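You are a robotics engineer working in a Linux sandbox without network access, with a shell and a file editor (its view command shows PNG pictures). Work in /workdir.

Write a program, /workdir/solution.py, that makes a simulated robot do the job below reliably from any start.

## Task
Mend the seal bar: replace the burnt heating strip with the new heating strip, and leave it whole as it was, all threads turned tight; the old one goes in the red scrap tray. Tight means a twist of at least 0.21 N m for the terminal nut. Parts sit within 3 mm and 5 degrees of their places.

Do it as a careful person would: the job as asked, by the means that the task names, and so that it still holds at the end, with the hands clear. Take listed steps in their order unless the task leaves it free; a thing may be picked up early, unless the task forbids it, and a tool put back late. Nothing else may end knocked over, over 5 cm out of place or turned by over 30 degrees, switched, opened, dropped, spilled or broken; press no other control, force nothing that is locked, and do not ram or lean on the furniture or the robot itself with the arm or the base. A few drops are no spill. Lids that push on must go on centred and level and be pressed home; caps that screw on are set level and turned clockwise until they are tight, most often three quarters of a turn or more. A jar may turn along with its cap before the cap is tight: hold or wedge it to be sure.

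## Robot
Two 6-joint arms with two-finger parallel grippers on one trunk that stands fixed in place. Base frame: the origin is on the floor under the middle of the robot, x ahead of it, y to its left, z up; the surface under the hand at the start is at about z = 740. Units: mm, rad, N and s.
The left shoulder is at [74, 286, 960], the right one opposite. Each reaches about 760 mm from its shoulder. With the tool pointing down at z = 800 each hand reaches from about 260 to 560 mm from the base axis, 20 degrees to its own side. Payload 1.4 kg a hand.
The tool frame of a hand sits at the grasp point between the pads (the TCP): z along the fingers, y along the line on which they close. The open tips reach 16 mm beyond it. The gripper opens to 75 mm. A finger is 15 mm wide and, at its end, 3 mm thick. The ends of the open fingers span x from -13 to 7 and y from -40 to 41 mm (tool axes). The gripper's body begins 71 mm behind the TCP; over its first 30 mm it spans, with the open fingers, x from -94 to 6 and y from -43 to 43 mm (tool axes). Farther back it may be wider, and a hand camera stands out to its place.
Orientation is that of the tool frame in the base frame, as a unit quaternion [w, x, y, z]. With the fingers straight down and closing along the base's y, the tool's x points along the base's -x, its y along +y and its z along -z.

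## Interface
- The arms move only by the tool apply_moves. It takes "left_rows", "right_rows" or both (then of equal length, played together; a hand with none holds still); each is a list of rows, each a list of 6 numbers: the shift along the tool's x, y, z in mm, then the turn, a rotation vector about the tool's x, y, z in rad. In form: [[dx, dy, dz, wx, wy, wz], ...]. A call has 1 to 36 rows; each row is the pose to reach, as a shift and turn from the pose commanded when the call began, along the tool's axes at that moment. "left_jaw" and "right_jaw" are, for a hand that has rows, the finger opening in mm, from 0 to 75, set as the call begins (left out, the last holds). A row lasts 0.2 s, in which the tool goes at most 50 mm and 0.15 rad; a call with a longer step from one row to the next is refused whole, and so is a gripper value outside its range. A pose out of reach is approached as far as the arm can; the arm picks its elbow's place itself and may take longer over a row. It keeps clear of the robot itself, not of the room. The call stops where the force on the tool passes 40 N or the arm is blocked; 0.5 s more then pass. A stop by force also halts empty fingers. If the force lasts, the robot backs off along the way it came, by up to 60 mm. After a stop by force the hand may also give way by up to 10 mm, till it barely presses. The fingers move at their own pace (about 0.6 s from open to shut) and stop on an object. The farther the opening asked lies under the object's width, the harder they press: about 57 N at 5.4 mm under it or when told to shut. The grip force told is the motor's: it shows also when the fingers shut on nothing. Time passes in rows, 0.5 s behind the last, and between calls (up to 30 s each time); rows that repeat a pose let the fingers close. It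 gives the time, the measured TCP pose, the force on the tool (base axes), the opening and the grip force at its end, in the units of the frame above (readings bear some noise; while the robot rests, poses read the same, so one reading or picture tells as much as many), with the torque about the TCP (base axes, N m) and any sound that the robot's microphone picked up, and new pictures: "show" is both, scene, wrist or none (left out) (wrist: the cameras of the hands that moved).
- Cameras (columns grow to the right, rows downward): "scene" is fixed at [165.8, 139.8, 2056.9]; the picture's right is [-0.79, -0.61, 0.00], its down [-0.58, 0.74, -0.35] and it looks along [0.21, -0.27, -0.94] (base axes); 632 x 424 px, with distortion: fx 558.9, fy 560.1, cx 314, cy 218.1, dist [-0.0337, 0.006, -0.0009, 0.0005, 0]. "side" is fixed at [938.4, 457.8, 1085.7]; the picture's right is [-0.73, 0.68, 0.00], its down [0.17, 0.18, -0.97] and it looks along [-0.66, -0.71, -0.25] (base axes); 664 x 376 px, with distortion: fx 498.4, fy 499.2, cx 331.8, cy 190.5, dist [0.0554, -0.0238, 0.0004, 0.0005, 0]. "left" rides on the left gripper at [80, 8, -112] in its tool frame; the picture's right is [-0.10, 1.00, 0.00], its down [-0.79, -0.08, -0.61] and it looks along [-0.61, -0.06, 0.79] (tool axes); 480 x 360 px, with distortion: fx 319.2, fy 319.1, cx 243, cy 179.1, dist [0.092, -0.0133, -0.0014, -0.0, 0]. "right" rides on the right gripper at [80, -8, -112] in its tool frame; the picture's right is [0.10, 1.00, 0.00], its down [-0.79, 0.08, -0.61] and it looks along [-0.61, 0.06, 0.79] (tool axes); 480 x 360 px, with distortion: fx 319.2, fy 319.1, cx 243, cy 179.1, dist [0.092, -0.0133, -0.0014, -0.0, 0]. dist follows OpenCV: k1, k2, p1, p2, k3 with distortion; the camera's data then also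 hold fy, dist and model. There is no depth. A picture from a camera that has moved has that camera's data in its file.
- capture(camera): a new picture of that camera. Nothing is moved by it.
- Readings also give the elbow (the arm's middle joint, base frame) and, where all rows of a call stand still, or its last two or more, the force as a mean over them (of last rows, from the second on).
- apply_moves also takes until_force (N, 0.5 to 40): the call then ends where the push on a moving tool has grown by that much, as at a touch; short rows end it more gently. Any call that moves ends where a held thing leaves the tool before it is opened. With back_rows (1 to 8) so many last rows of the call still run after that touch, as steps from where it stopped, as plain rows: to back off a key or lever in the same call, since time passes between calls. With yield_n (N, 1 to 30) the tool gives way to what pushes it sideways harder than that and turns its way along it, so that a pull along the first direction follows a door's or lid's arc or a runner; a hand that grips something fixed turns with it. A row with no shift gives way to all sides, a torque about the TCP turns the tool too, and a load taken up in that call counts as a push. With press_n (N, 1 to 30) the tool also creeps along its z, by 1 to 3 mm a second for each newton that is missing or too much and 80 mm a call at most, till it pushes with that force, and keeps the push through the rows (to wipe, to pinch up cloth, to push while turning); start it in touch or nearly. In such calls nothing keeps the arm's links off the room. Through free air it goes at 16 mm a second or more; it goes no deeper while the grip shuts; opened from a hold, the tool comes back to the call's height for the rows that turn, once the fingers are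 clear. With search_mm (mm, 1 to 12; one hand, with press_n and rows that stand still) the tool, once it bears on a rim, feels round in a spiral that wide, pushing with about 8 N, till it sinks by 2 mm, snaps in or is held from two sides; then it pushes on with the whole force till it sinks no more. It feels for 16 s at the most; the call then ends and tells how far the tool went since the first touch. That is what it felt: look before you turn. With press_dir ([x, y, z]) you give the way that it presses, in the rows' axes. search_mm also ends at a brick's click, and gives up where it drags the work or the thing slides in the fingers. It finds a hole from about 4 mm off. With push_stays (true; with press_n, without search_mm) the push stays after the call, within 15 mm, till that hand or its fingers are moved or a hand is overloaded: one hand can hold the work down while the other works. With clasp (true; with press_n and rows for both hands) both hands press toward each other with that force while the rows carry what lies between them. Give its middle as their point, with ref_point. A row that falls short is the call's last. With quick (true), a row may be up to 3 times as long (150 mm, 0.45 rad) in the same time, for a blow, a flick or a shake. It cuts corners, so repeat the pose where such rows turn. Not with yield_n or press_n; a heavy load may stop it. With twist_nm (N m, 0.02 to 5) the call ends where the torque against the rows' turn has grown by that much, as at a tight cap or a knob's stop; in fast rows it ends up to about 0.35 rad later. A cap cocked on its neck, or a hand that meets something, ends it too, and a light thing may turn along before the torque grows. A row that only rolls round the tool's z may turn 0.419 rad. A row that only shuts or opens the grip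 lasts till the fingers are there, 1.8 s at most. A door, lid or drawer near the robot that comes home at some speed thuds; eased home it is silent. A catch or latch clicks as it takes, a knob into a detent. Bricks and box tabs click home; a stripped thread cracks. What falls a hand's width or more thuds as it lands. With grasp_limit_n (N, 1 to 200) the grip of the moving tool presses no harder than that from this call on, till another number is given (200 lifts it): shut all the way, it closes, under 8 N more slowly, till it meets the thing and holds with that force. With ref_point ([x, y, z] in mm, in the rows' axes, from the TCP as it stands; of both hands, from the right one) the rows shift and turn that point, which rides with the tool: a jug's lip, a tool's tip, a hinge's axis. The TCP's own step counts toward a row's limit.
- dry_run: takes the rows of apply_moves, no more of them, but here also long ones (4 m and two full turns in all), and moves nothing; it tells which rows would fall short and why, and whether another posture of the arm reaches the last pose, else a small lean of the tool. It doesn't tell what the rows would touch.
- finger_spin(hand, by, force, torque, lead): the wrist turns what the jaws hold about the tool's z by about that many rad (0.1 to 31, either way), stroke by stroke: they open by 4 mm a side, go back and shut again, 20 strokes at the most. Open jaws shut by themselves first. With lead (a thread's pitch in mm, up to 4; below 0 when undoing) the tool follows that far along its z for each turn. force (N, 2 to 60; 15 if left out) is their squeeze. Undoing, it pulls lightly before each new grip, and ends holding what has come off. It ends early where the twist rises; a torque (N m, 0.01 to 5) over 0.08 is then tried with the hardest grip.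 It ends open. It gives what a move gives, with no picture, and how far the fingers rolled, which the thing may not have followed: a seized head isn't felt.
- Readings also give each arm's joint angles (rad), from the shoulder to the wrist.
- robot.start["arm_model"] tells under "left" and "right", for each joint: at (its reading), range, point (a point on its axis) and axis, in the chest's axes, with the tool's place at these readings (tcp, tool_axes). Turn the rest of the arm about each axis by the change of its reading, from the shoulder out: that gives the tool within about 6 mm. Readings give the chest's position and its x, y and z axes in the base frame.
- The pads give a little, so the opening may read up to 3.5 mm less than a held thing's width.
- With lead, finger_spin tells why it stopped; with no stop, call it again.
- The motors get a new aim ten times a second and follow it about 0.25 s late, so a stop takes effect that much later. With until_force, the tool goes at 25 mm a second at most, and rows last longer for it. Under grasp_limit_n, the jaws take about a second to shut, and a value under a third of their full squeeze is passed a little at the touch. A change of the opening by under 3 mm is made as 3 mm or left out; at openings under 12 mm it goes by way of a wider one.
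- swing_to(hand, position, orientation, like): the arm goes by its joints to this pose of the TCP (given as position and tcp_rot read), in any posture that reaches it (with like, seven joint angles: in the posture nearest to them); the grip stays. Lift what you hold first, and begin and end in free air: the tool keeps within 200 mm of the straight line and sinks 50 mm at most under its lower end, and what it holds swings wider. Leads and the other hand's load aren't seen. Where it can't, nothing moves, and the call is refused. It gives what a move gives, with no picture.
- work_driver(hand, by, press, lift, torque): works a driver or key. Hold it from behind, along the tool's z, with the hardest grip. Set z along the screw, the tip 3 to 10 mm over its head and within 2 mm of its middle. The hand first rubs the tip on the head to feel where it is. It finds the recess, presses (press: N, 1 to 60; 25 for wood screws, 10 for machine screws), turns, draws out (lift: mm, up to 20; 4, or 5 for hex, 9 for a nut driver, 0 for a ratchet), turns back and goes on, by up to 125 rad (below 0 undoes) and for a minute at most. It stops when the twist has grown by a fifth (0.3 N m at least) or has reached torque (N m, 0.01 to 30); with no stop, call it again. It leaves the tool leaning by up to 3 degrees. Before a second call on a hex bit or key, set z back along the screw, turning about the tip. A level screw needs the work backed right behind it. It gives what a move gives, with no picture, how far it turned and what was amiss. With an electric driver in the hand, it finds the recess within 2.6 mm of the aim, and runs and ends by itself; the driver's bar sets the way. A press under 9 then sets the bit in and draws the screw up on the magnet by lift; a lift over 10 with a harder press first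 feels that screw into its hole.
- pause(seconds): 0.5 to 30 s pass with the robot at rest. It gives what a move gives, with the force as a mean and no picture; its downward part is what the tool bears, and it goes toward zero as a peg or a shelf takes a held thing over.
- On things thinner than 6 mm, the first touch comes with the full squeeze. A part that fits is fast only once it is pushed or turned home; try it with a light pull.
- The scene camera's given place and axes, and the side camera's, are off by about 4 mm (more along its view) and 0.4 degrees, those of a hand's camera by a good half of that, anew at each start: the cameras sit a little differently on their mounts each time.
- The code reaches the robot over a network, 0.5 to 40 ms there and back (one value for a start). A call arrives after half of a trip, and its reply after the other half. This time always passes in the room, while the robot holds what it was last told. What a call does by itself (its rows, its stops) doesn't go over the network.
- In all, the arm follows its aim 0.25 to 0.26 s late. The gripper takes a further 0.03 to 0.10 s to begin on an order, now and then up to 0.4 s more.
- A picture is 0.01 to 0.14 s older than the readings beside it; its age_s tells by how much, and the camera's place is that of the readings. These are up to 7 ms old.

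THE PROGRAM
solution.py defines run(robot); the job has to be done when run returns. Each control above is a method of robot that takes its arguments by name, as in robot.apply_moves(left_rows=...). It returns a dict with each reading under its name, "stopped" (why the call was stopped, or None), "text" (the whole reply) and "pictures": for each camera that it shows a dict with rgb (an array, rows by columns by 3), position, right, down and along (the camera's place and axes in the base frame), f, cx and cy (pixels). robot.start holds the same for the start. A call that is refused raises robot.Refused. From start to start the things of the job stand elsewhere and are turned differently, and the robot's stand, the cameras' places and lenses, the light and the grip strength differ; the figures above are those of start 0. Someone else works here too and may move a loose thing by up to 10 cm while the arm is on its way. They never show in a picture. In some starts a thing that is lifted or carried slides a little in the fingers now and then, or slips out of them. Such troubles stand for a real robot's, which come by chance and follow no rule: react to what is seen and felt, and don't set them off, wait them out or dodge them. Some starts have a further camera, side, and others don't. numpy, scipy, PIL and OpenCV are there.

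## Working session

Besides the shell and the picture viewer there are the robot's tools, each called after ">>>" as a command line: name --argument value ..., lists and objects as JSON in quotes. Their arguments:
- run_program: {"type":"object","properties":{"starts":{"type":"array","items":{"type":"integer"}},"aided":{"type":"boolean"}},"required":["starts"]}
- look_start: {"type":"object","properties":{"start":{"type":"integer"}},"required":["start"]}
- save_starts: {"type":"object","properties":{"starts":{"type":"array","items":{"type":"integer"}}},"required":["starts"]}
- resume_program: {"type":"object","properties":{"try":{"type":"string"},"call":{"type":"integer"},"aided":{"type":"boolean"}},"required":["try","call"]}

Start 0 reads:
t: 0.0
left_position: [269.7, 47.4, 967.8]
left_tcp_rot: [0.004, 0.002, 1.0, -0.001]
left_ft_force: [-0.5, 0.9, 0.2]
left_moment: [-0.02, 0.03, 0.02]
left_opening: 75.0
left_grasp_force: 0.0
left_joint angles: [0.785, 0.325, 0.0, 1.492, 1.316, 1.576, 0.784]
left_elbow: [133.9, 225.9, 1210.1]
right_position: [309.2, -244.2, 1001.4]
right_tcp_rot: [-0.001, 0.001, 1.0, 0.003]
right_ft_force: [0.5, 0.4, -0.1]
right_moment: [-0.03, 0.02, -0.01]
right_opening: 75.0
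right_grasp_force: 0.1
right_joint angles: [0.185, 0.101, 0.0, 1.634, 1.407, 1.566, 0.185]
right_elbow: [106.2, -291.1, 1223.0]
chest position: [-0.0, 0.0, 959.8]
chest axes: [[1.0, -0.0002, 0.0], [0.0002, 1.0, 0.0], [0.0, 0.0, 1.0]]
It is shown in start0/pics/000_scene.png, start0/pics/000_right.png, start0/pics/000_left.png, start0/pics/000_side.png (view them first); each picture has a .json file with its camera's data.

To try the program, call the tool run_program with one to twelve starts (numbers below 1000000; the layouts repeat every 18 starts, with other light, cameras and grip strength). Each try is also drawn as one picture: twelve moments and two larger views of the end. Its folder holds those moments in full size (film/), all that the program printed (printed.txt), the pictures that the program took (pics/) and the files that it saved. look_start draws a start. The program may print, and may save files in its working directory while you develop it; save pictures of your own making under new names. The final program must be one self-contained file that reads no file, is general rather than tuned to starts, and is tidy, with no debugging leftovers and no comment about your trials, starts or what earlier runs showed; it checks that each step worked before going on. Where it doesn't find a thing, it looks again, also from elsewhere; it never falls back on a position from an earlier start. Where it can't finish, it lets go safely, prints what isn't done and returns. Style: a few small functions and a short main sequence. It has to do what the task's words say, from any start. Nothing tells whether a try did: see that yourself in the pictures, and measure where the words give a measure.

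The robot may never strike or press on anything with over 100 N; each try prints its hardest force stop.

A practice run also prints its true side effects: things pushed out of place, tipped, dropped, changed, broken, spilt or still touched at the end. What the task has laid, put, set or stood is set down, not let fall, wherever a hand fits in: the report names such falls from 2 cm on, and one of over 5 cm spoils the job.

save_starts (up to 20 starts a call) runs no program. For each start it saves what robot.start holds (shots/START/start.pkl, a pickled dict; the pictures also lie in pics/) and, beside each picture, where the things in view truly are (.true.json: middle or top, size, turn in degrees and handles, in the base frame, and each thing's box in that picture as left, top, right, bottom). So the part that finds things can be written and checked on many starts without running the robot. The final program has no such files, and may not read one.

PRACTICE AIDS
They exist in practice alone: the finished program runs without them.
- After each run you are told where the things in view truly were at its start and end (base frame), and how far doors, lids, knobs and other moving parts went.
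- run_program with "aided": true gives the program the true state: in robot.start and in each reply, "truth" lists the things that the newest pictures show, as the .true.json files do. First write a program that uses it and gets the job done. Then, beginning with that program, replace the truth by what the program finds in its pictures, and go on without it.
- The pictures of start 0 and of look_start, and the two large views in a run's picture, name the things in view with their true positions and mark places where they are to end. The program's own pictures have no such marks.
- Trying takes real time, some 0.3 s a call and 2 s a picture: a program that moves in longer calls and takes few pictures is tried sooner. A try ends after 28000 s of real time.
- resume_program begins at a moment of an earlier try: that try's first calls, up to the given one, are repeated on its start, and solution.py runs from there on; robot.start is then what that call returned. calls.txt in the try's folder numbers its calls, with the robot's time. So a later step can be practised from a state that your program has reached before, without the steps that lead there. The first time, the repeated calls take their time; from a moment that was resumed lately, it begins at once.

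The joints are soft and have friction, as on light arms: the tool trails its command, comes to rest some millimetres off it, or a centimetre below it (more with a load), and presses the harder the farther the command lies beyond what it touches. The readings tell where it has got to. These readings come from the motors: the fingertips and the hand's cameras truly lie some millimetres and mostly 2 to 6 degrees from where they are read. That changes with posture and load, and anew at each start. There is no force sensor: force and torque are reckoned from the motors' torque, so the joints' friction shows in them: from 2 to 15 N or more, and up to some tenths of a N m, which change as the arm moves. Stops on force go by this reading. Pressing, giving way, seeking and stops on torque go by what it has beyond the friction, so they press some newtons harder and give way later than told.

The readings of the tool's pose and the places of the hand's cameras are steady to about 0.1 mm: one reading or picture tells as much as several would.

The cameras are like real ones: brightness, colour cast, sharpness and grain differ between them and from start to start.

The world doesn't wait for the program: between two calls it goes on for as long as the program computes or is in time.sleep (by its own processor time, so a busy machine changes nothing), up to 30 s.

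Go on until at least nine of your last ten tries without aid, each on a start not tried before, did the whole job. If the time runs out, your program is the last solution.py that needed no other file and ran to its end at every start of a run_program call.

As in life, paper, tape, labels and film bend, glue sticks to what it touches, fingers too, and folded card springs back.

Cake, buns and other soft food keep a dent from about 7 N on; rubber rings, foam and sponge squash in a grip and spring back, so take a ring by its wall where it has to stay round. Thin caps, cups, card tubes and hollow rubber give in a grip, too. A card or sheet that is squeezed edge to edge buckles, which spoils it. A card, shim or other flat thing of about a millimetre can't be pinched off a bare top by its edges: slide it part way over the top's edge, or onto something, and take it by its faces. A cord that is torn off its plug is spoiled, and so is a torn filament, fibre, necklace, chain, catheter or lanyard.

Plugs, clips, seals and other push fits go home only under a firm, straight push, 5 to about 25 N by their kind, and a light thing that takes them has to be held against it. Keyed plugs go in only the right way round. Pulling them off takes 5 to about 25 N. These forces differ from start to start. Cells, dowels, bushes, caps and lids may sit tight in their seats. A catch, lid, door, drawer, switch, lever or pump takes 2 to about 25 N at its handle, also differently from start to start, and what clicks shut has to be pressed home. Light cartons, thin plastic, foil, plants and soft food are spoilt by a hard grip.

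```bash
cd /workdir; ls -laR . | head -60; nproc; free -g; python3 -V
```

```text
.:
total 16
drwxr-xr-x  4 agent agent 4096 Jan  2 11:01 .
drwxr-xr-x 22 root  root  4096 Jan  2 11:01 ..
drwxr-xr-x  2 agent agent 4096 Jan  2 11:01 pics
drwxr-xr-x  3 agent agent 4096 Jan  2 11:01 start0

./pics:
total 8
drwxr-xr-x 2 agent agent 4096 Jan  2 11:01 .
drwxr-xr-x 4 agent agent 4096 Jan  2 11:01 ..

./start0:
total 12
drwxr-xr-x 3 agent agent 4096 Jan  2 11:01 .
drwxr-xr-x 4 agent agent 4096 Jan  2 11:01 ..
drwxr-xr-x 2 agent agent 4096 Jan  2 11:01 pics

./start0/pics:
total 1248
drwxr-xr-x 2 agent agent   4096 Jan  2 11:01 .
drwxr-xr-x 3 agent agent   4096 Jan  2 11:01 ..
-rw-r--r-- 1 agent agent    272 Jan  1  1970 000_left.json
-rw-r--r-- 1 agent agent 253643 Jan  1  1970 000_left.png
-rw-r--r-- 1 agent agent    272 Jan  1  1970 000_right.json
-rw-r--r-- 1 agent agent 238558 Jan  1  1970 000_right.png
-rw-r--r-- 1 agent agent    273 Jan  1  1970 000_scene.json
-rw-r--r-- 1 agent agent 370571 Jan  1  1970 000_scene.png
-rw-r--r-- 1 agent agent    273 Jan  1  1970 000_side.json
-rw-r--r-- 1 agent agent 384465 Jan  1  1970 000_side.png
2
               total        used        free      shared  buff/cache   available
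Mem:               3           0           3           0           0           3
Swap:              0           0           0
Python 3.13.15
```

View /workdir/start0/pics/000_scene.png

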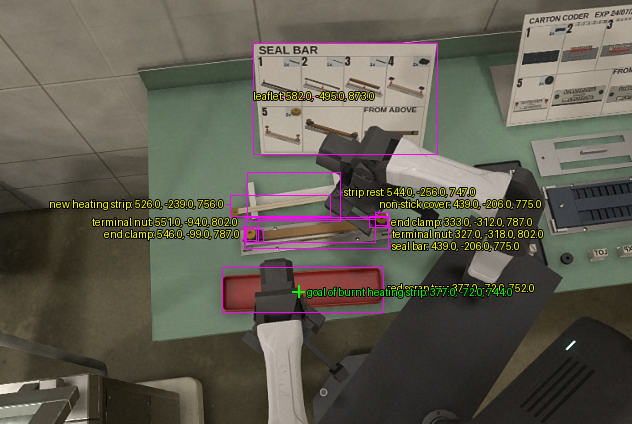

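View /workdir/start0/pics/000_right.png

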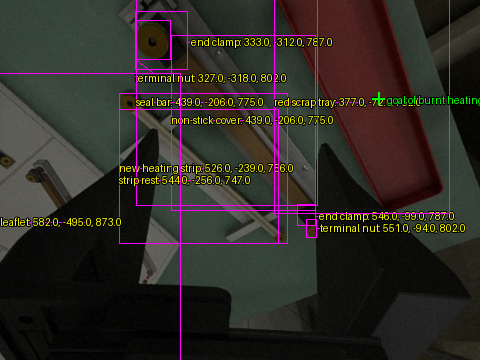

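View /workdir/start0/pics/000_left.png

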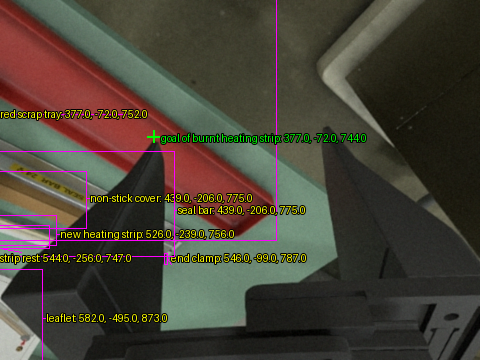

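View /workdir/start0/pics/000_side.png

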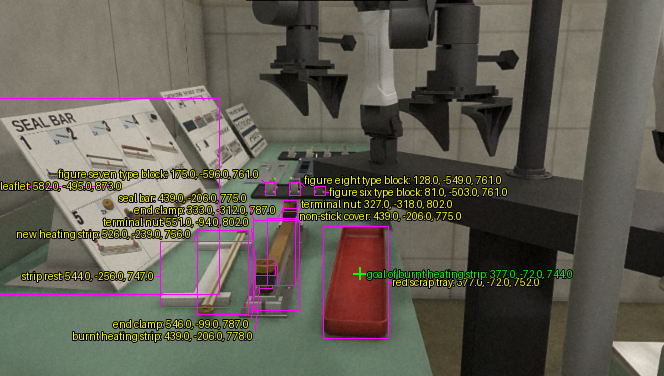

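>>> save_starts --starts '[0,1,2,3,4,5,6,7,8,9,10,11,12,13,14,15,16,17]'

```text
shots/0: start.pkl, pics/000_scene.true.json, pics/000_right.true.json, pics/000_left.true.json, pics/000_side.true.json
shots/1: start.pkl, pics/000_scene.true.json, pics/000_right.true.json, pics/000_left.true.json, pics/000_side.true.json
shots/2: start.pkl, pics/000_scene.true.json, pics/000_right.true.json, pics/000_left.true.json, pics/000_side.true.json
shots/3: start.pkl, pics/000_scene.true.json, pics/000_right.true.json, pics/000_left.true.json, pics/000_side.true.json
shots/4: start.pkl, pics/000_scene.true.json, pics/000_right.true.json, pics/000_left.true.json, pics/000_side.true.json
shots/5: start.pkl, pics/000_scene.true.json, pics/000_right.true.json, pics/000_left.true.json, pics/000_side.true.json
shots/6: start.pkl, pics/000_scene.true.json, pics/000_right.true.json, pics/000_left.true.json, pics/000_side.true.json
shots/7: start.pkl, pics/000_scene.true.json, pics/000_right.true.json, pics/000_left.true.json, pics/000_side.true.json
shots/8: start.pkl, pics/000_scene.true.json, pics/000_right.true.json, pics/000_left.true.json, pics/000_side.true.json
shots/9: start.pkl, pics/000_scene.true.json, pics/000_right.true.json, pics/000_left.true.json, pics/000_side.true.json
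shots/10: start.pkl, pics/000_scene.true.json, pics/000_right.true.json, pics/000_left.true.json, pics/000_side.true.json
shots/11: start.pkl, pics/000_scene.true.json, pics/000_right.true.json, pics/000_left.true.json, pics/000_side.true.json
shots/12: start.pkl, pics/000_scene.true.json, pics/000_right.true.json, pics/000_left.true.json, pics/000_side.true.json
shots/13: start.pkl, pics/000_scene.true.json, pics/000_right.true.json, pics/000_left.true.json, pics/000_side.true.json
shots/14: start.pkl, pics/000_scene.true.json, pics/000_right.true.json, pics/000_left.true.json, pics/000_side.true.json
shots/15: start.pkl, pics/000_scene.true.json, pics/000_right.true.json, pics/000_left.true.json, pics/000_side.true.json
shots/16: start.pkl, pics/000_scene.true.json, pics/000_right.true.json, pics/000_left.true.json, pics/000_side.true.json
shots/17: start.pkl, pics/000_scene.true.json, pics/000_right.true.json, pics/000_left.true.json, pics/000_side.true.json
```

```bash
cd /workdir; cat start0/pics/*.json; python3 -c "
import numpy, scipy, cv2, PIL; print(numpy.__version__, scipy.__version__, cv2.__version__, PIL.__version__)"; pip list 2>/dev/null
```

```text
{"position": [189.5, 55.4, 1078.3], "right": [0.1011, 0.9948, -0.0003], "down": [0.7813, -0.0792, 0.6192], "along": [0.616, -0.0628, -0.7853], "f": 319.2, "cx": 243.0, "cy": 179.1, "fy": 319.1, "dist": [0.092, -0.0133, -0.0014, -0.0, 0], "model": "radial", "age_s": 0.023}{"position": [229.9, -251.8, 1113.0], "right": [-0.0958, 0.9954, 0.0057], "down": [0.7874, 0.0723, 0.6123], "along": [0.609, 0.0631, -0.7907], "f": 319.2, "cx": 243.0, "cy": 179.1, "fy": 319.1, "dist": [0.092, -0.0133, -0.0014, -0.0, 0], "model": "radial", "age_s": 0.047}{"position": [165.8, 139.8, 2056.9], "right": [-0.7897, -0.6135, 0.0], "down":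 [-0.5757, 0.741, -0.3457], "along": [0.2121, -0.273, -0.9384], "f": 558.9, "cx": 314.0, "cy": 218.1, "fy": 560.1, "dist": [-0.0337, 0.006, -0.0009, 0.0005, 0], "model": "radial", "age_s": 0.038}{"position": [938.4, 457.8, 1085.7], "right": [-0.7289, 0.6846, 0.0], "down": [0.1716, 0.1827, -0.9681], "along": [-0.6627, -0.7057, -0.2507], "f": 498.4, "cx": 331.8, "cy": 190.5, "fy": 499.2, "dist": [0.0554, -0.0238, 0.0004, 0.0005, 0], "model": "radial", "age_s": 0.04}2.3.5 1.16.1 4.12.0 12.3.0
```

```bash
cd /workdir; ls -la shots/0 shots/0/pics; cat shots/0/pics/000_scene.true.json; echo; python3 -c "
import pickle, pprint
d=pickle.load(open('shots/0/start.pkl','rb'))
for k,v in d.items():
    if k=='pictures':
        for c,p in v.items():
            print(c,{a:(b if a!='rgb' else b.shape) for a,b in p.items()})
    else:
        print(k, ':'); pprint.pprint(v, width=200, compact=True)
"
```

```text
shots/0:
total 2548
drwxr-xr-x  3 agent agent    4096 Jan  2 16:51 .
drwxr-xr-x 20 agent agent    4096 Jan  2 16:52 ..
drwxr-xr-x  2 agent agent    4096 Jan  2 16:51 pics
-rw-r--r--  1 agent agent 2595161 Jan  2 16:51 start.pkl

shots/0/pics:
total 1264
drwxr-xr-x 2 agent agent   4096 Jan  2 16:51 .
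drwxr-xr-x 3 agent agent   4096 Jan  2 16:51 ..
-rw-r--r-- 1 agent agent    272 Jan  1  1970 000_left.json
-rw-r--r-- 1 agent agent 255870 Jan  1  1970 000_left.png
-rw-r--r-- 1 agent agent   2359 Jan  1  1970 000_left.true.json
-rw-r--r-- 1 agent agent    272 Jan  1  1970 000_right.json
-rw-r--r-- 1 agent agent 238232 Jan  1  1970 000_right.png
-rw-r--r-- 1 agent agent   2445 Jan  1  1970 000_right.true.json
-rw-r--r-- 1 agent agent    273 Jan  1  1970 000_scene.json
-rw-r--r-- 1 agent agent 371195 Jan  1  1970 000_scene.png
-rw-r--r-- 1 agent agent   2453 Jan  1  1970 000_scene.true.json
-rw-r--r-- 1 agent agent    273 Jan  1  1970 000_side.json
-rw-r--r-- 1 agent agent 379930 Jan  1  1970 000_side.png
-rw-r--r-- 1 agent agent   2568 Jan  1  1970 000_side.true.json
{"time_s": 0.0, "things": [{"name": "new heating strip", "centre": [526.0, -239.0, 756.0], "size": [338.0, 22.0, 4.0], "yaw": -132.0, "tilt": 0, "foot_top_z": [754.0, 758.0], "box": [230, 195, 330, 216]}, {"name": "non-stick cover", "centre": [439.0, -206.0, 775.0], "size": [288.0, 22.0, 16.0], "yaw": -135.0, "tilt": 0, "foot_top_z": [767.0, 783.0], "box": [258, 219, 375, 242]}, {"name": "end clamp", "centre": [546.0, -99.0, 787.0], "size": [39.0, 26.0, 14.0], "yaw": -135.0, "tilt": 0, "foot_top_z": [780.0, 794.0], "box": [246, 229, 263, 242]}, {"name": "end clamp", "centre": [333.0, -312.0, 787.0], "size": [39.0, 26.0, 14.0], "yaw": 45.0, "tilt": 0, "foot_top_z": [780.0, 794.0], "box": [369, 216, 387, 227]}, {"name": "terminal nut", "centre": [551.0, -94.0, 802.0], "size": [28.0, 28.0, 16.0], "yaw": -135.0, "tilt": 0, "foot_top_z": [794.0, 810.0], "box": [244, 227, 256, 240]}, {"name": "terminal nut", "centre": [327.0, -318.0, 802.0], "size": [28.0, 28.0, 16.0], "yaw": -135.0, "tilt": 0, "foot_top_z": [794.0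, 810.0], "box": [375, 212, 388, 225]}, {"name": "burnt heating strip", "centre": [439.0, -206.0, 778.0], "size": [338.0, 22.0, 4.0], "yaw": -135.0, "tilt": 0, "foot_top_z": [776.0, 780.0]}, {"name": "scrap", "top": [377.0, -72.0, 744.0], "size": [374.0, 79.0], "yaw": -139.0}, {"name": "red scrap tray", "centre": [377.0, -72.0, 752.0], "size": [380.0, 85.0, 25.0], "yaw": -139.0, "tilt": 0, "foot_top_z": [740.0, 765.0], "box": [222, 267, 383, 312]}, {"name": "seal bar", "centre": [439.0, -206.0, 775.0], "size": [350.0, 32.0, 61.0], "yaw": -135.0, "tilt": 0, "foot_top_z": [744.0, 805.0], "box": [245, 217, 388, 248]}, {"name": "strip rest", "centre": [544.0, -256.0, 747.0], "size": [236.0, 100.0, 14.0], "yaw": -132.0, "tilt": 0, "foot_top_z": [740.0, 754.0], "box": [247, 172, 340, 221]}, {"name": "leaflet", "centre": [582.0, -495.0, 873.0], "size": [420.0, 193.0, 265.0], "yaw": -142.0, "tilt": 0, "foot_top_z": [740.0, 1005.0], "box": [253, 43, 437, 154]}, {"name": "figure six type block", "centre": [81.0, -503.0, 761.0], "size": [15.0, 26.0, 33.0], "yaw": -135.0, "tilt": 0, "foot_top_z": [744.0, 777.0]}, {"name": "figure eight type block", "centre": [128.0, -549.0, 761.0], "size": [15.0, 26.0, 33.0], "yaw": -135.0, "tilt": 0, "foot_top_z": [744.0, 777.0]}, {"name": "figure seven type block", "centre": [175.0, -596.0, 761.0], "size": [15.0, 26.0, 33.0], "yaw": -135.0, "tilt": 0, "foot_top_z": [744.0, 777.0]}]}
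stopped :
None
text :
('t: 0.0\n'
 'left_position: [269.7, 47.4, 967.8]\n'
 'left_tcp_rot: [0.004, 0.002, 1.0, -0.001]\n'
 'left_ft_force: [-0.5, 0.9, 0.2]\n'
 'left_moment: [-0.02, 0.03, 0.02]\n'
 'left_opening: 75.0\n'
 'left_grasp_force: 0.0\n'
 'left_joint angles: [0.785, 0.325, 0.0, 1.492, 1.316, 1.576, 0.784]\n'
 'left_elbow: [133.9, 225.9, 1210.1]\n'
 'right_position: [309.2, -244.2, 1001.4]\n'
 'right_tcp_rot: [-0.001, 0.001, 1.0, 0.003]\n'
 'right_ft_force: [0.5, 0.4, -0.1]\n'
 'right_moment: [-0.03, 0.02, -0.01]\n'
 'right_opening: 75.0\n'
 'right_grasp_force: 0.1\n'
 'right_joint angles: [0.185, 0.101, 0.0, 1.634, 1.407, 1.566, 0.185]\n'
 'right_elbow: [106.2, -291.1, 1223.0]\n'
 'chest position: [-0.0, 0.0, 959.8]\n'
 'chest axes: [[1.0, -0.0002, 0.0], [0.0002, 1.0, 0.0], [0.0, 0.0, 1.0]]')
t :
0.0
left_position :
[269.7, 47.4, 967.8]
left_tcp_rot :
[0.004, 0.002, 1.0, -0.001]
left_ft_force :
[-0.5, 0.9, 0.2]
left_moment :
[-0.02, 0.03, 0.02]
left_opening :
75.0
left_grasp_force :
0.0
left_joint angles :
[0.785, 0.325, 0.0, 1.492, 1.316, 1.576, 0.784]
left_elbow :
[133.9, 225.9, 1210.1]
right_position :
[309.2, -244.2, 1001.4]
right_tcp_rot :
[-0.001, 0.001, 1.0, 0.003]
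right_ft_force :
[0.5, 0.4, -0.1]
right_moment :
[-0.03, 0.02, -0.01]
right_opening :
75.0
right_grasp_force :
0.1
right_joint angles :
[0.185, 0.101, 0.0, 1.634, 1.407, 1.566, 0.185]
right_elbow :
[106.2, -291.1, 1223.0]
chest position :
[-0.0, 0.0, 959.8]
chest axes :
[[1.0, -0.0002, 0.0], [0.0002, 1.0, 0.0], [0.0, 0.0, 1.0]]
scene {'position': array([ 165.8,  139.8, 2056.9]), 'right': array([-0.7897, -0.6135,  0.    ]), 'down': array([-0.5757,  0.741 , -0.3457]), 'along': array([ 0.2121, -0.273 , -0.9384]), 'f': 558.9, 'cx': 314.0, 'cy': 218.1, 'fy': 560.1, 'dist': array([-0.0337,  0.006 , -0.0009,  0.0005,  0.    ]), 'model': 'radial', 'age_s': 0.038, 'rgb': (424, 632, 3)}
right {'position': array([ 229.9, -251.8, 1113. ]), 'right': array([-0.0958,  0.9954,  0.0057]), 'down': array([0.7874, 0.0723, 0.6123]), 'along': array([ 0.609 ,  0.0631, -0.7907]), 'f': 319.2, 'cx': 243.0, 'cy': 179.1, 'fy': 319.1, 'dist': array([ 0.092 , -0.0133, -0.0014, -0.    ,  0.    ]), 'model': 'radial', 'age_s': 0.047, 'rgb': (360, 480, 3)}
left {'position': array([ 189.5,   55.4, 1078.3]), 'right': array([ 1.011e-01,  9.948e-01, -3.000e-04]), 'down': array([ 0.7813, -0.0792,  0.6192]), 'along': array([ 0.616 , -0.0628, -0.7853]), 'f': 319.2, 'cx': 243.0, 'cy': 179.1, 'fy': 319.1, 'dist': array([ 0.092 , -0.0133, -0.0014, -0.    ,  0.    ]), 'model': 'radial', 'age_s': 0.023, 'rgb': (360, 480, 3)}
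side {'position': array([ 938.4,  457.8, 1085.7]), 'right': array([-0.7289,  0.6846,  0.    ]), 'down': array([ 0.1716,  0.1827, -0.9681]), 'along': array([-0.6627, -0.7057, -0.2507]), 'f': 498.4, 'cx': 331.8, 'cy': 190.5, 'fy': 499.2, 'dist': array([ 0.0554, -0.0238,  0.0004,  0.0005,  0.    ]), 'model': 'radial', 'age_s': 0.04, 'rgb': (376, 664, 3)}
arm_model :
{'left': {'at': [0.78575, 0.32463, 0.00017, 1.49313, 1.31668, 1.57568, 0.78313],
          'axis': [[0.0, 0.0, -1.0], [0.7074, 0.7068, 0.0], [0.0, 0.0, 0.0], [0.7074, 0.7068, 0.0], [0.7074, 0.7068, 0.0], [0.7068, -0.7074, 0.0072], [-0.0086, 0.0016, 1.0]],
          'point': [[60.0, 300.0, -40.9], [74.1, 285.8, 0.0], [74.1, 285.8, 0.0], [133.6, 226.3, 250.2], [311.9, 47.8, 248.5], [340.2, 19.5, 174.8], [312.6, 47.4, 139.2]],
          'range': [[-2.58309, 3.01942], [-1.53589, 2.05949], [0.0, 0.0], [0.03491, 3.05433], [-1.53589, 1.53589], [0.03491, 3.10669], [-2.05949, 2.05949]],
          'slides': [False, False, False, False, False, False, False],
          'tcp': [269.8, 47.3, 7.8],
          'tool_axes': [[-1.0, 0.0027, -0.0086], [0.0027, 1.0, -0.0016], [0.0086, -0.0016, -1.0]]},
 'right': {'at': [0.18483, 0.10175, 0.0, 1.63363, 1.40639, 1.56539, 0.1857],
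           'axis': [[0.0, 0.0, 1.0], [-0.1837, 0.983, 0.0], [0.0, 0.0, 0.0], [-0.1837, 0.983, 0.0], [-0.1837, 0.983, 0.0], [-0.983, -0.1837, 0.0001], [-0.0011, 0.0054, -1.0]],
           'point': [[60.0, -300.0, -40.9], [79.7, -296.3, 0.0], [79.7, -296.3, 0.0], [106.0, -291.4, 262.6], [353.2, -245.2, 281.7], [392.1, -237.9, 207.7], [353.2, -245.0, 172.4]],
           'range': [[-2.58309, 3.01942], [-1.53589, 2.05949], [0.0, 0.0], [0.03491, 3.05433], [-1.53589, 1.53589], [0.03491, 3.10669], [-2.05949, 2.05949]],
           'slides': [False, False, False, False, False, False, False],
           'tcp': [309.1, -244.3, 41.5],
           'tool_axes': [[-1.0, 0.001, 0.0011], [0.001, 1.0, 0.0054], [-0.0011, 0.0054, -1.0]]}}
```

```bash
cd /workdir; mkdir -p dev view; cat > dev/summ.py <<'E'
import json,pickle,numpy as np
for s in range(18):
    d=pickle.load(open(f'shots/{s}/start.pkl','rb'))
    T={}
    for c in d['pictures']:
        for t in json.load(open(f'shots/{s}/pics/000_{c}.true.json'))['things']:
            T[(t['name'],tuple(t.get('centre',t.get('top'))))]=t
    print('start',s,list(d['pictures']), d['left_position'],d['right_position'], 'scene',d['pictures']['scene']['position'],d['pictures']['scene']['rgb'].shape,d['pictures']['left']['rgb'].shape,d['pictures']['left']['f'])
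    for (n,c),t in T.items():
        if 'block' in n or n=='scrap': continue
        print('    ',n,c,t['size'],t['yaw'])
E
python3 dev/summ.py
```

```text
start 0 ['scene', 'right', 'left', 'side'] [269.7, 47.4, 967.8] [309.2, -244.2, 1001.4] scene [ 165.8  139.8 2056.9] (424, 632, 3) (360, 480, 3) 319.2
     new heating strip (526.0, -239.0, 756.0) [338.0, 22.0, 4.0] -132.0
     non-stick cover (439.0, -206.0, 775.0) [288.0, 22.0, 16.0] -135.0
     end clamp (546.0, -99.0, 787.0) [39.0, 26.0, 14.0] -135.0
     end clamp (333.0, -312.0, 787.0) [39.0, 26.0, 14.0] 45.0
     terminal nut (551.0, -94.0, 802.0) [28.0, 28.0, 16.0] -135.0
     terminal nut (327.0, -318.0, 802.0) [28.0, 28.0, 16.0] -135.0
     burnt heating strip (439.0, -206.0, 778.0) [338.0, 22.0, 4.0] -135.0
     red scrap tray (377.0, -72.0, 752.0) [380.0, 85.0, 25.0] -139.0
     seal bar (439.0, -206.0, 775.0) [350.0, 32.0, 61.0] -135.0
     strip rest (544.0, -256.0, 747.0) [236.0, 100.0, 14.0] -132.0
     leaflet (582.0, -495.0, 873.0) [420.0, 193.0, 265.0] -142.0
start 1 ['scene', 'right', 'left', 'side'] [265.2, 64.0, 991.9] [290.2, -164.0, 1018.2] scene [ 442.5  215.8 1702.1] (424, 632, 3) (360, 480, 3) 319.2
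     new heating strip (451.0, -179.0, 756.0) [338.0, 22.0, 4.0] -130.0
     non-stick cover (439.0, -64.0, 775.0) [288.0, 22.0, 16.0] -135.0
     end clamp (546.0, 42.0, 787.0) [39.0, 26.0, 14.0] -135.0
     end clamp (333.0, -171.0, 787.0) [39.0, 26.0, 14.0] 45.0
     terminal nut (551.0, 47.0, 802.0) [28.0, 28.0, 16.0] -135.0
     terminal nut (327.0, -176.0, 802.0) [28.0, 28.0, 16.0] -135.0
     red scrap tray (342.0, 28.0, 752.0) [380.0, 85.0, 25.0] -135.0
     seal bar (439.0, -64.0, 775.0) [350.0, 32.0, 61.0] -135.0
     strip rest (470.0, -195.0, 747.0) [236.0, 100.0, 14.0] -130.0
     type tray (87.0, -402.0, 746.0) [125.0, 290.0, 12.0] -135.0
     leaflet (641.0, -307.0, 873.0) [420.0, 193.0, 265.0] -131.0
start 2 ['scene', 'right', 'left', 'side'] [292.6, 413.2, 964.9] [284.0, -174.1, 992.0] scene [ 322.6  344.3 1722.4] (424, 632, 3) (360, 480, 3) 319.2
     new heating strip (434.0, -194.0, 756.0) [338.0, 22.0, 4.0] -136.0
     non-stick cover (368.0, -135.0, 775.0) [288.0, 22.0, 16.0] -135.0
     end clamp (475.0, -29.0, 787.0) [39.0, 26.0, 14.0] -135.0
     end clamp (262.0, -242.0, 787.0) [39.0, 26.0, 14.0] 45.0
     terminal nut (480.0, -23.0, 802.0) [28.0, 28.0, 16.0] -135.0
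     terminal nut (257.0, -247.0, 802.0) [28.0, 28.0, 16.0] -135.0
     seal bar (368.0, -135.0, 775.0) [350.0, 32.0, 61.0] -135.0
     red scrap tray (300.0, -38.0, 752.0) [380.0, 85.0, 25.0] -140.0
     strip rest (452.0, -212.0, 747.0) [236.0, 100.0, 14.0] -136.0
     leaflet (638.0, -306.0, 873.0) [420.0, 193.0, 265.0] -145.0
start 3 ['scene', 'right', 'left', 'side'] [273.5, 17.5, 968.2] [295.0, -257.9, 966.9] scene [ 288.    22.3 1708.5] (424, 632, 3) (360, 480, 3) 319.2
     new heating strip (423.0, -275.0, 756.0) [338.0, 22.0, 4.0] -139.0
     non-stick cover (368.0, -206.0, 775.0) [288.0, 22.0, 16.0] -135.0
     end clamp (475.0, -99.0, 787.0) [39.0, 26.0, 14.0] -135.0
     end clamp (262.0, -312.0, 787.0) [39.0, 26.0, 14.0] 45.0
     terminal nut (480.0, -94.0, 802.0) [28.0, 28.0, 16.0] -135.0
     terminal nut (257.0, -318.0, 802.0) [28.0, 28.0, 16.0] -135.0
     seal bar (368.0, -206.0, 775.0) [350.0, 32.0, 61.0] -135.0
     red scrap tray (294.0, -117.0, 752.0) [380.0, 85.0, 25.0] -142.0
     strip rest (440.0, -294.0, 747.0) [236.0, 100.0, 14.0] -139.0
     leaflet (584.0, -421.0, 873.0) [420.0, 193.0, 265.0] -137.0
start 4 ['scene', 'right', 'left', 'side'] [293.9, 406.4, 964.1] [302.5, -251.9, 966.9] scene [ 322.7  169.5 1797.4] (424, 632, 3) (360, 480, 3) 319.2
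     new heating strip (443.0, -176.0, 756.0) [338.0, 22.0, 4.0] -134.0
     non-stick cover (368.0, -135.0, 775.0) [288.0, 22.0, 16.0] -135.0
     end clamp (475.0, -29.0, 787.0) [39.0, 26.0, 14.0] -135.0
     end clamp (262.0, -242.0, 787.0) [39.0, 26.0, 14.0] 45.0
     terminal nut (480.0, -23.0, 802.0) [28.0, 28.0, 16.0] -135.0
     terminal nut (257.0, -247.0, 802.0) [28.0, 28.0, 16.0] -135.0
     seal bar (368.0, -135.0, 775.0) [350.0, 32.0, 61.0] -135.0
     red scrap tray (215.0, -108.0, 752.0) [380.0, 85.0, 25.0] -142.0
     strip rest (461.0, -194.0, 747.0) [236.0, 100.0, 14.0] -134.0
     leaflet (606.0, -345.0, 873.0) [420.0, 193.0, 265.0] -132.0
     type tray (16.0, -473.0, 746.0) [125.0, 290.0, 12.0] -135.0
start 5 ['scene', 'right', 'left', 'side'] [279.2, 280.0, 1008.6] [271.9, -0.2, 967.6] scene [ 488.3  -75.1 1740.2] (424, 632, 3) (360, 480, 3) 319.2
     new heating strip (436.0, 104.0, 756.0) [338.0, 22.0, 4.0] -92.0
     non-stick cover (356.0, 115.0, 775.0) [288.0, 22.0, 16.0] -90.0
     end clamp (356.0, 265.0, 787.0) [39.0, 26.0, 14.0] -90.0
     end clamp (356.0, -35.0, 787.0) [39.0, 26.0, 14.0] 90.0
     terminal nut (356.0, 273.0, 802.0) [28.0, 28.0, 16.0] -90.0
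     terminal nut (356.0, -43.0, 802.0) [28.0, 28.0, 16.0] -90.0
     red scrap tray (238.0, -4.0, 752.0) [380.0, 85.0, 25.0] -79.0
     seal bar (356.0, 115.0, 775.0) [350.0, 32.0, 61.0] -90.0
     strip rest (461.0, 104.0, 747.0) [236.0, 100.0, 14.0] -92.0
     leaflet (659.0, 156.0, 873.0) [420.0, 193.0, 265.0] -89.0
     type tray (346.0, -373.0, 746.0) [125.0, 290.0, 12.0] -90.0
start 6 ['scene', 'right', 'left', 'side'] [317.9, 100.0, 968.2] [232.2, -495.1, 1000.4] scene [ 133.6 -202.4 1764.6] (424, 632, 3) (360, 480, 3) 319.2
     new heating strip (537.0, -245.0, 756.0) [338.0, 22.0, 4.0] -132.0
     non-stick cover (510.0, -135.0, 775.0) [288.0, 22.0, 16.0] -135.0
     end clamp (616.0, -29.0, 787.0) [39.0, 26.0, 14.0] -135.0
     end clamp (403.0, -242.0, 787.0) [39.0, 26.0, 14.0] 45.0
     terminal nut (622.0, -23.0, 802.0) [28.0, 28.0, 16.0] -135.0
     terminal nut (398.0, -247.0, 802.0) [28.0, 28.0, 16.0] -135.0
     type tray (158.0, -473.0, 746.0) [125.0, 290.0, 12.0] -135.0
     red scrap tray (457.0, 7.0, 752.0) [380.0, 85.0, 25.0] -137.0
start 7 ['scene', 'right', 'left', 'side'] [260.2, 81.6, 996.4] [347.7, -234.3, 991.6] scene [  71.9   68.5 1671.9] (424, 632, 3) (360, 480, 3) 319.2
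     new heating strip (416.0, -196.0, 756.0) [338.0, 22.0, 4.0] -134.0
     non-stick cover (368.0, -135.0, 775.0) [288.0, 22.0, 16.0] -135.0
     end clamp (475.0, -29.0, 787.0) [39.0, 26.0, 14.0] -135.0
     end clamp (262.0, -241.0, 787.0) [39.0, 26.0, 14.0] 45.0
     terminal nut (480.0, -23.0, 802.0) [28.0, 28.0, 16.0] -135.0
     terminal nut (257.0, -247.0, 802.0) [28.0, 28.0, 16.0] -135.0
     burnt heating strip (368.0, -135.0, 778.0) [338.0, 22.0, 4.0] -135.0
     seal bar (368.0, -135.0, 775.0) [350.0, 32.0, 61.0] -135.0
     strip rest (434.0, -214.0, 747.0) [236.0, 100.0, 14.0] -134.0
     red scrap tray (362.0, 19.0, 752.0) [380.0, 85.0, 25.0] -142.0
     leaflet (622.0, -306.0, 873.0) [420.0, 193.0, 265.0] -130.0
start 8 ['scene', 'right', 'left', 'side'] [300.5, 146.9, 966.9] [297.2, -152.4, 967.0] scene [ 297.2  221.6 1693.9] (424, 632, 3) (360, 480, 3) 319.2
     new heating strip (470.0, -163.0, 756.0) [338.0, 22.0, 4.0] -134.0
     non-stick cover (439.0, -64.0, 775.0) [288.0, 22.0, 16.0] -135.0
     end clamp (546.0, 42.0, 787.0) [39.0, 26.0, 14.0] -135.0
     end clamp (333.0, -171.0, 787.0) [39.0, 26.0, 14.0] 45.0
     terminal nut (551.0, 47.0, 802.0) [28.0, 28.0, 16.0] -135.0
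     terminal nut (327.0, -176.0, 802.0) [28.0, 28.0, 16.0] -135.0
     red scrap tray (409.0, 74.0, 752.0) [380.0, 85.0, 25.0] -138.0
     seal bar (439.0, -64.0, 775.0) [350.0, 32.0, 61.0] -135.0
     strip rest (488.0, -181.0, 747.0) [236.0, 100.0, 14.0] -134.0
     type tray (87.0, -402.0, 746.0) [125.0, 290.0, 12.0] -135.0
     leaflet (662.0, -247.0, 873.0) [420.0, 193.0, 265.0] -134.0
start 9 ['scene', 'right', 'left', 'side'] [270.6, 37.2, 991.5] [309.8, -297.3, 1004.0] scene [ 239.7   65.5 1738.8] (424, 632, 3) (360, 480, 3) 319.2
     new heating strip (503.0, -250.0, 756.0) [338.0, 22.0, 4.0] -136.0
     non-stick cover (368.0, -206.0, 775.0) [288.0, 22.0, 16.0] -135.0
     end clamp (475.0, -99.0, 787.0) [39.0, 26.0, 14.0] -135.0
     end clamp (262.0, -312.0, 787.0) [39.0, 26.0, 14.0] 45.0
     terminal nut (480.0, -94.0, 802.0) [28.0, 28.0, 16.0] -135.0
     terminal nut (257.0, -318.0, 802.0) [28.0, 28.0, 16.0] -135.0
     seal bar (368.0, -206.0, 775.0) [350.0, 32.0, 61.0] -135.0
     red scrap tray (343.0, -47.0, 752.0) [380.0, 85.0, 25.0] -142.0
     strip rest (520.0, -267.0, 747.0) [236.0, 100.0, 14.0] -136.0
     leaflet (673.0, -358.0, 873.0) [420.0, 193.0, 265.0] -136.0
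start 10 ['scene', 'right', 'left', 'side'] [310.0, 121.7, 967.8] [313.5, -112.4, 967.6] scene [ 687.8  223.  2039.9] (424, 632, 3) (360, 480, 3) 319.2
     new heating strip (484.0, 61.0, 756.0) [338.0, 22.0, 4.0] -90.0
     non-stick cover (406.0, -35.0, 775.0) [288.0, 22.0, 16.0] -90.0
     end clamp (406.0, 115.0, 787.0) [39.0, 26.0, 14.0] -90.0
     end clamp (406.0, -185.0, 787.0) [39.0, 26.0, 14.0] 90.0
     terminal nut (406.0, 123.0, 802.0) [28.0, 28.0, 16.0] -90.0
     terminal nut (406.0, -193.0, 802.0) [28.0, 28.0, 16.0] -90.0
     red scrap tray (296.0, -76.0, 752.0) [380.0, 85.0, 25.0] -90.0
     seal bar (406.0, -35.0, 775.0) [350.0, 32.0, 61.0] -90.0
     strip rest (509.0, 61.0, 747.0) [236.0, 100.0, 14.0] -90.0
     leaflet (721.0, -132.0, 873.0) [420.0, 193.0, 265.0] -95.0
start 11 ['scene', 'right', 'left', 'side'] [263.3, 68.7, 1011.5] [307.5, -126.3, 966.9] scene [ 181.3   56.9 1716.9] (424, 632, 3) (360, 480, 3) 319.2
     new heating strip (492.0, -128.0, 756.0) [338.0, 22.0, 4.0] -137.0
     non-stick cover (439.0, -64.0, 775.0) [288.0, 22.0, 16.0] -135.0
     end clamp (546.0, 42.0, 787.0) [39.0, 26.0, 14.0] -135.0
     end clamp (333.0, -171.0, 787.0) [39.0, 26.0, 14.0] 45.0
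     terminal nut (551.0, 47.0, 802.0) [28.0, 28.0, 16.0] -135.0
     terminal nut (327.0, -176.0, 802.0) [28.0, 28.0, 16.0] -135.0
     red scrap tray (276.0, -32.0, 752.0) [380.0, 85.0, 25.0] -132.0
     seal bar (439.0, -64.0, 775.0) [350.0, 32.0, 61.0] -135.0
     strip rest (509.0, -146.0, 747.0) [236.0, 100.0, 14.0] -137.0
     leaflet (626.0, -280.0, 873.0) [420.0, 193.0, 265.0] -133.0
     type tray (87.0, -402.0, 746.0) [125.0, 290.0, 12.0] -135.0
start 12 ['scene', 'right', 'left', 'side'] [301.8, 144.2, 966.9] [302.7, -137.1, 967.5] scene [ 354.2   68.5 1740.1] (424, 632, 3) (360, 480, 3) 319.2
     new heating strip (603.0, 47.0, 756.0) [338.0, 22.0, 4.0] -78.0
     non-stick cover (506.0, -35.0, 775.0) [288.0, 22.0, 16.0] -90.0
     end clamp (506.0, 116.0, 787.0) [39.0, 26.0, 14.0] -90.0
     end clamp (506.0, -185.0, 787.0) [39.0, 26.0, 14.0] 90.0
     terminal nut (506.0, 123.0, 802.0) [28.0, 28.0, 16.0] -90.0
     terminal nut (506.0, -193.0, 802.0) [28.0, 28.0, 16.0] -90.0
     burnt heating strip (506.0, -35.0, 778.0) [338.0, 22.0, 4.0] -90.0
     red scrap tray (370.0, -81.0, 752.0) [380.0, 85.0, 25.0] -90.0
     seal bar (506.0, -35.0, 775.0) [350.0, 32.0, 61.0] -90.0
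     strip rest (628.0, 52.0, 747.0) [236.0, 100.0, 14.0] -78.0
start 13 ['scene', 'right', 'left', 'side'] [266.6, 56.1, 967.9] [302.8, -252.4, 1022.3] scene [  20.5 -123.6 2059.3] (424, 632, 3) (360, 480, 3) 319.2
     new heating strip (494.0, -194.0, 756.0) [338.0, 22.0, 4.0] -137.0
     non-stick cover (439.0, -135.0, 775.0) [288.0, 22.0, 16.0] -135.0
     end clamp (546.0, -29.0, 787.0) [39.0, 26.0, 14.0] -135.0
     end clamp (333.0, -242.0, 787.0) [39.0, 26.0, 14.0] 45.0
     terminal nut (551.0, -23.0, 802.0) [28.0, 28.0, 16.0] -135.0
     terminal nut (327.0, -247.0, 802.0) [28.0, 28.0, 16.0] -135.0
     burnt heating strip (439.0, -135.0, 778.0) [338.0, 22.0, 4.0] -135.0
     red scrap tray (316.0, -110.0, 752.0) [380.0, 85.0, 25.0] -131.0
     seal bar (439.0, -135.0, 775.0) [350.0, 32.0, 61.0] -135.0
     strip rest (511.0, -213.0, 747.0) [236.0, 100.0, 14.0] -137.0
     leaflet (601.0, -418.0, 873.0) [420.0, 193.0, 265.0] -125.0
     type tray (87.0, -473.0, 746.0) [125.0, 290.0, 12.0] -135.0
start 14 ['scene', 'right', 'left', 'side'] [320.8, 95.9, 967.7] [304.3, -137.1, 967.0] scene [ 180.6  -47.2 1723.4] (424, 632, 3) (360, 480, 3) 319.2
     new heating strip (541.0, -97.0, 756.0) [338.0, 22.0, 4.0] -142.0
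     non-stick cover (439.0, -64.0, 775.0) [288.0, 22.0, 16.0] -135.0
     end clamp (546.0, 42.0, 787.0) [39.0, 26.0, 14.0] -135.0
     end clamp (333.0, -171.0, 787.0) [39.0, 26.0, 14.0] 45.0
     terminal nut (551.0, 47.0, 802.0) [28.0, 28.0, 16.0] -135.0
     terminal nut (327.0, -176.0, 802.0) [28.0, 28.0, 16.0] -135.0
     red scrap tray (326.0, -19.0, 752.0) [380.0, 85.0, 25.0] -140.0
     seal bar (439.0, -64.0, 775.0) [350.0, 32.0, 61.0] -135.0
     strip rest (557.0, -117.0, 747.0) [236.0, 100.0, 14.0] -142.0
     leaflet (640.0, -315.0, 873.0) [420.0, 193.0, 265.0] -131.0
     type tray (87.0, -402.0, 746.0) [125.0, 290.0, 12.0] -135.0
start 15 ['scene', 'right', 'left', 'side'] [270.2, 47.7, 967.7] [329.6, -215.4, 967.1] scene [ 688.5   25.1 1743.1] (424, 632, 3) (360, 480, 3) 319.2
     new heating strip (596.0, -240.0, 756.0) [338.0, 22.0, 4.0] -127.0
     non-stick cover (474.0, -171.0, 775.0) [288.0, 22.0, 16.0] -135.0
     end clamp (581.0, -64.0, 787.0) [39.0, 26.0, 14.0] -135.0
     end clamp (368.0, -277.0, 787.0) [39.0, 26.0, 14.0] 45.0
     terminal nut (586.0, -59.0, 802.0) [28.0, 28.0, 16.0] -135.0
     terminal nut (363.0, -282.0, 802.0) [28.0, 28.0, 16.0] -135.0
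     burnt heating strip (474.0, -171.0, 778.0) [338.0, 22.0, 4.0] -135.0
     seal bar (474.0, -171.0, 775.0) [350.0, 32.0, 61.0] -135.0
     red scrap tray (456.0, -1.0, 752.0) [380.0, 85.0, 25.0] -130.0
     strip rest (616.0, -255.0, 747.0) [236.0, 100.0, 14.0] -127.0
     type tray (122.0, -508.0, 746.0) [125.0, 290.0, 12.0] -135.0
start 16 ['scene', 'right', 'left', 'side'] [272.8, 10.8, 968.2] [297.1, -260.9, 967.6] scene [ 416.1   33.4 1760.5] (424, 632, 3) (360, 480, 3) 319.2
     new heating strip (479.0, -227.0, 756.0) [338.0, 22.0, 4.0] -141.0
     non-stick cover (368.0, -206.0, 775.0) [288.0, 22.0, 16.0] -135.0
     end clamp (475.0, -99.0, 787.0) [39.0, 26.0, 14.0] -135.0
     end clamp (262.0, -312.0, 787.0) [39.0, 26.0, 14.0] 45.0
     terminal nut (480.0, -94.0, 802.0) [28.0, 28.0, 16.0] -135.0
     terminal nut (257.0, -318.0, 802.0) [28.0, 28.0, 16.0] -135.0
     seal bar (368.0, -206.0, 775.0) [350.0, 32.0, 61.0] -135.0
     red scrap tray (359.0, -60.0, 752.0) [380.0, 85.0, 25.0] -137.0
     strip rest (495.0, -247.0, 747.0) [236.0, 100.0, 14.0] -141.0
     leaflet (519.0, -480.0, 873.0) [420.0, 193.0, 265.0] -136.0
start 17 ['scene', 'right', 'left', 'side'] [293.8, 412.0, 965.3] [319.5, -229.9, 967.1] scene [ 413.1  291.7 1737.1] (424, 632, 3) (360, 480, 3) 319.2
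     new heating strip (405.0, -215.0, 756.0) [338.0, 22.0, 4.0] -137.0
     non-stick cover (368.0, -135.0, 775.0) [288.0, 22.0, 16.0] -135.0
     end clamp (475.0, -29.0, 787.0) [39.0, 26.0, 14.0] -135.0
     end clamp (262.0, -242.0, 787.0) [39.0, 26.0, 14.0] 45.0
     terminal nut (480.0, -23.0, 802.0) [28.0, 28.0, 16.0] -135.0
     terminal nut (257.0, -247.0, 802.0) [28.0, 28.0, 16.0] -135.0
     seal bar (368.0, -135.0, 775.0) [350.0, 32.0, 61.0] -135.0
     strip rest (422.0, -233.0, 747.0) [236.0, 100.0, 14.0] -137.0
     red scrap tray (309.0, -32.0, 752.0) [380.0, 85.0, 25.0] -131.0
     leaflet (639.0, -287.0, 873.0) [420.0, 193.0, 265.0] -133.0
     type tray (16.0, -473.0, 746.0) [125.0, 290.0, 12.0] -135.0
```

```bash
cd /workdir; cat > dev/mont.py <<'E'
import sys,cv2,numpy as np
def mont(files,out,cols=3,w=None,labels=None):
    ims=[cv2.imread(f) if isinstance(f,str) else f for f in files]
    if w: ims=[cv2.resize(i,(w,int(i.shape[0]*w/i.shape[1])),interpolation=cv2.INTER_CUBIC if w>i.shape[1] else cv2.INTER_AREA) for i in ims]
    H=max(i.shape[0] for i in ims);W=max(i.shape[1] for i in ims)
    rows=(len(ims)+cols-1)//cols
    M=np.zeros((rows*H,cols*W,3),np.uint8)
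    for k,i in enumerate(ims):
        r,c=divmod(k,cols); M[r*H:r*H+i.shape[0],c*W:c*W+i.shape[1]]=i
        l=labels[k] if labels else (files[k][-30:] if isinstance(files[k],str) else str(k))
        cv2.putText(M,l,(c*W+3,r*H+14),0,0.45,(0,255,255),1)
    cv2.imwrite(out,M)
if __name__=='__main__':
    mont(sys.argv[4:],sys.argv[1],int(sys.argv[2]),int(sys.argv[3]) or None)
E
python3 dev/mont.py view/a.png 3 632 shots/{0,1,2,3,4,5,6,7,8}/pics/000_scene.png; python3 dev/mont.py view/b.png 3 632 shots/{9,10,11,12,13,14,15,16,17}/pics/000_scene.png
```

```text
(no output)
```

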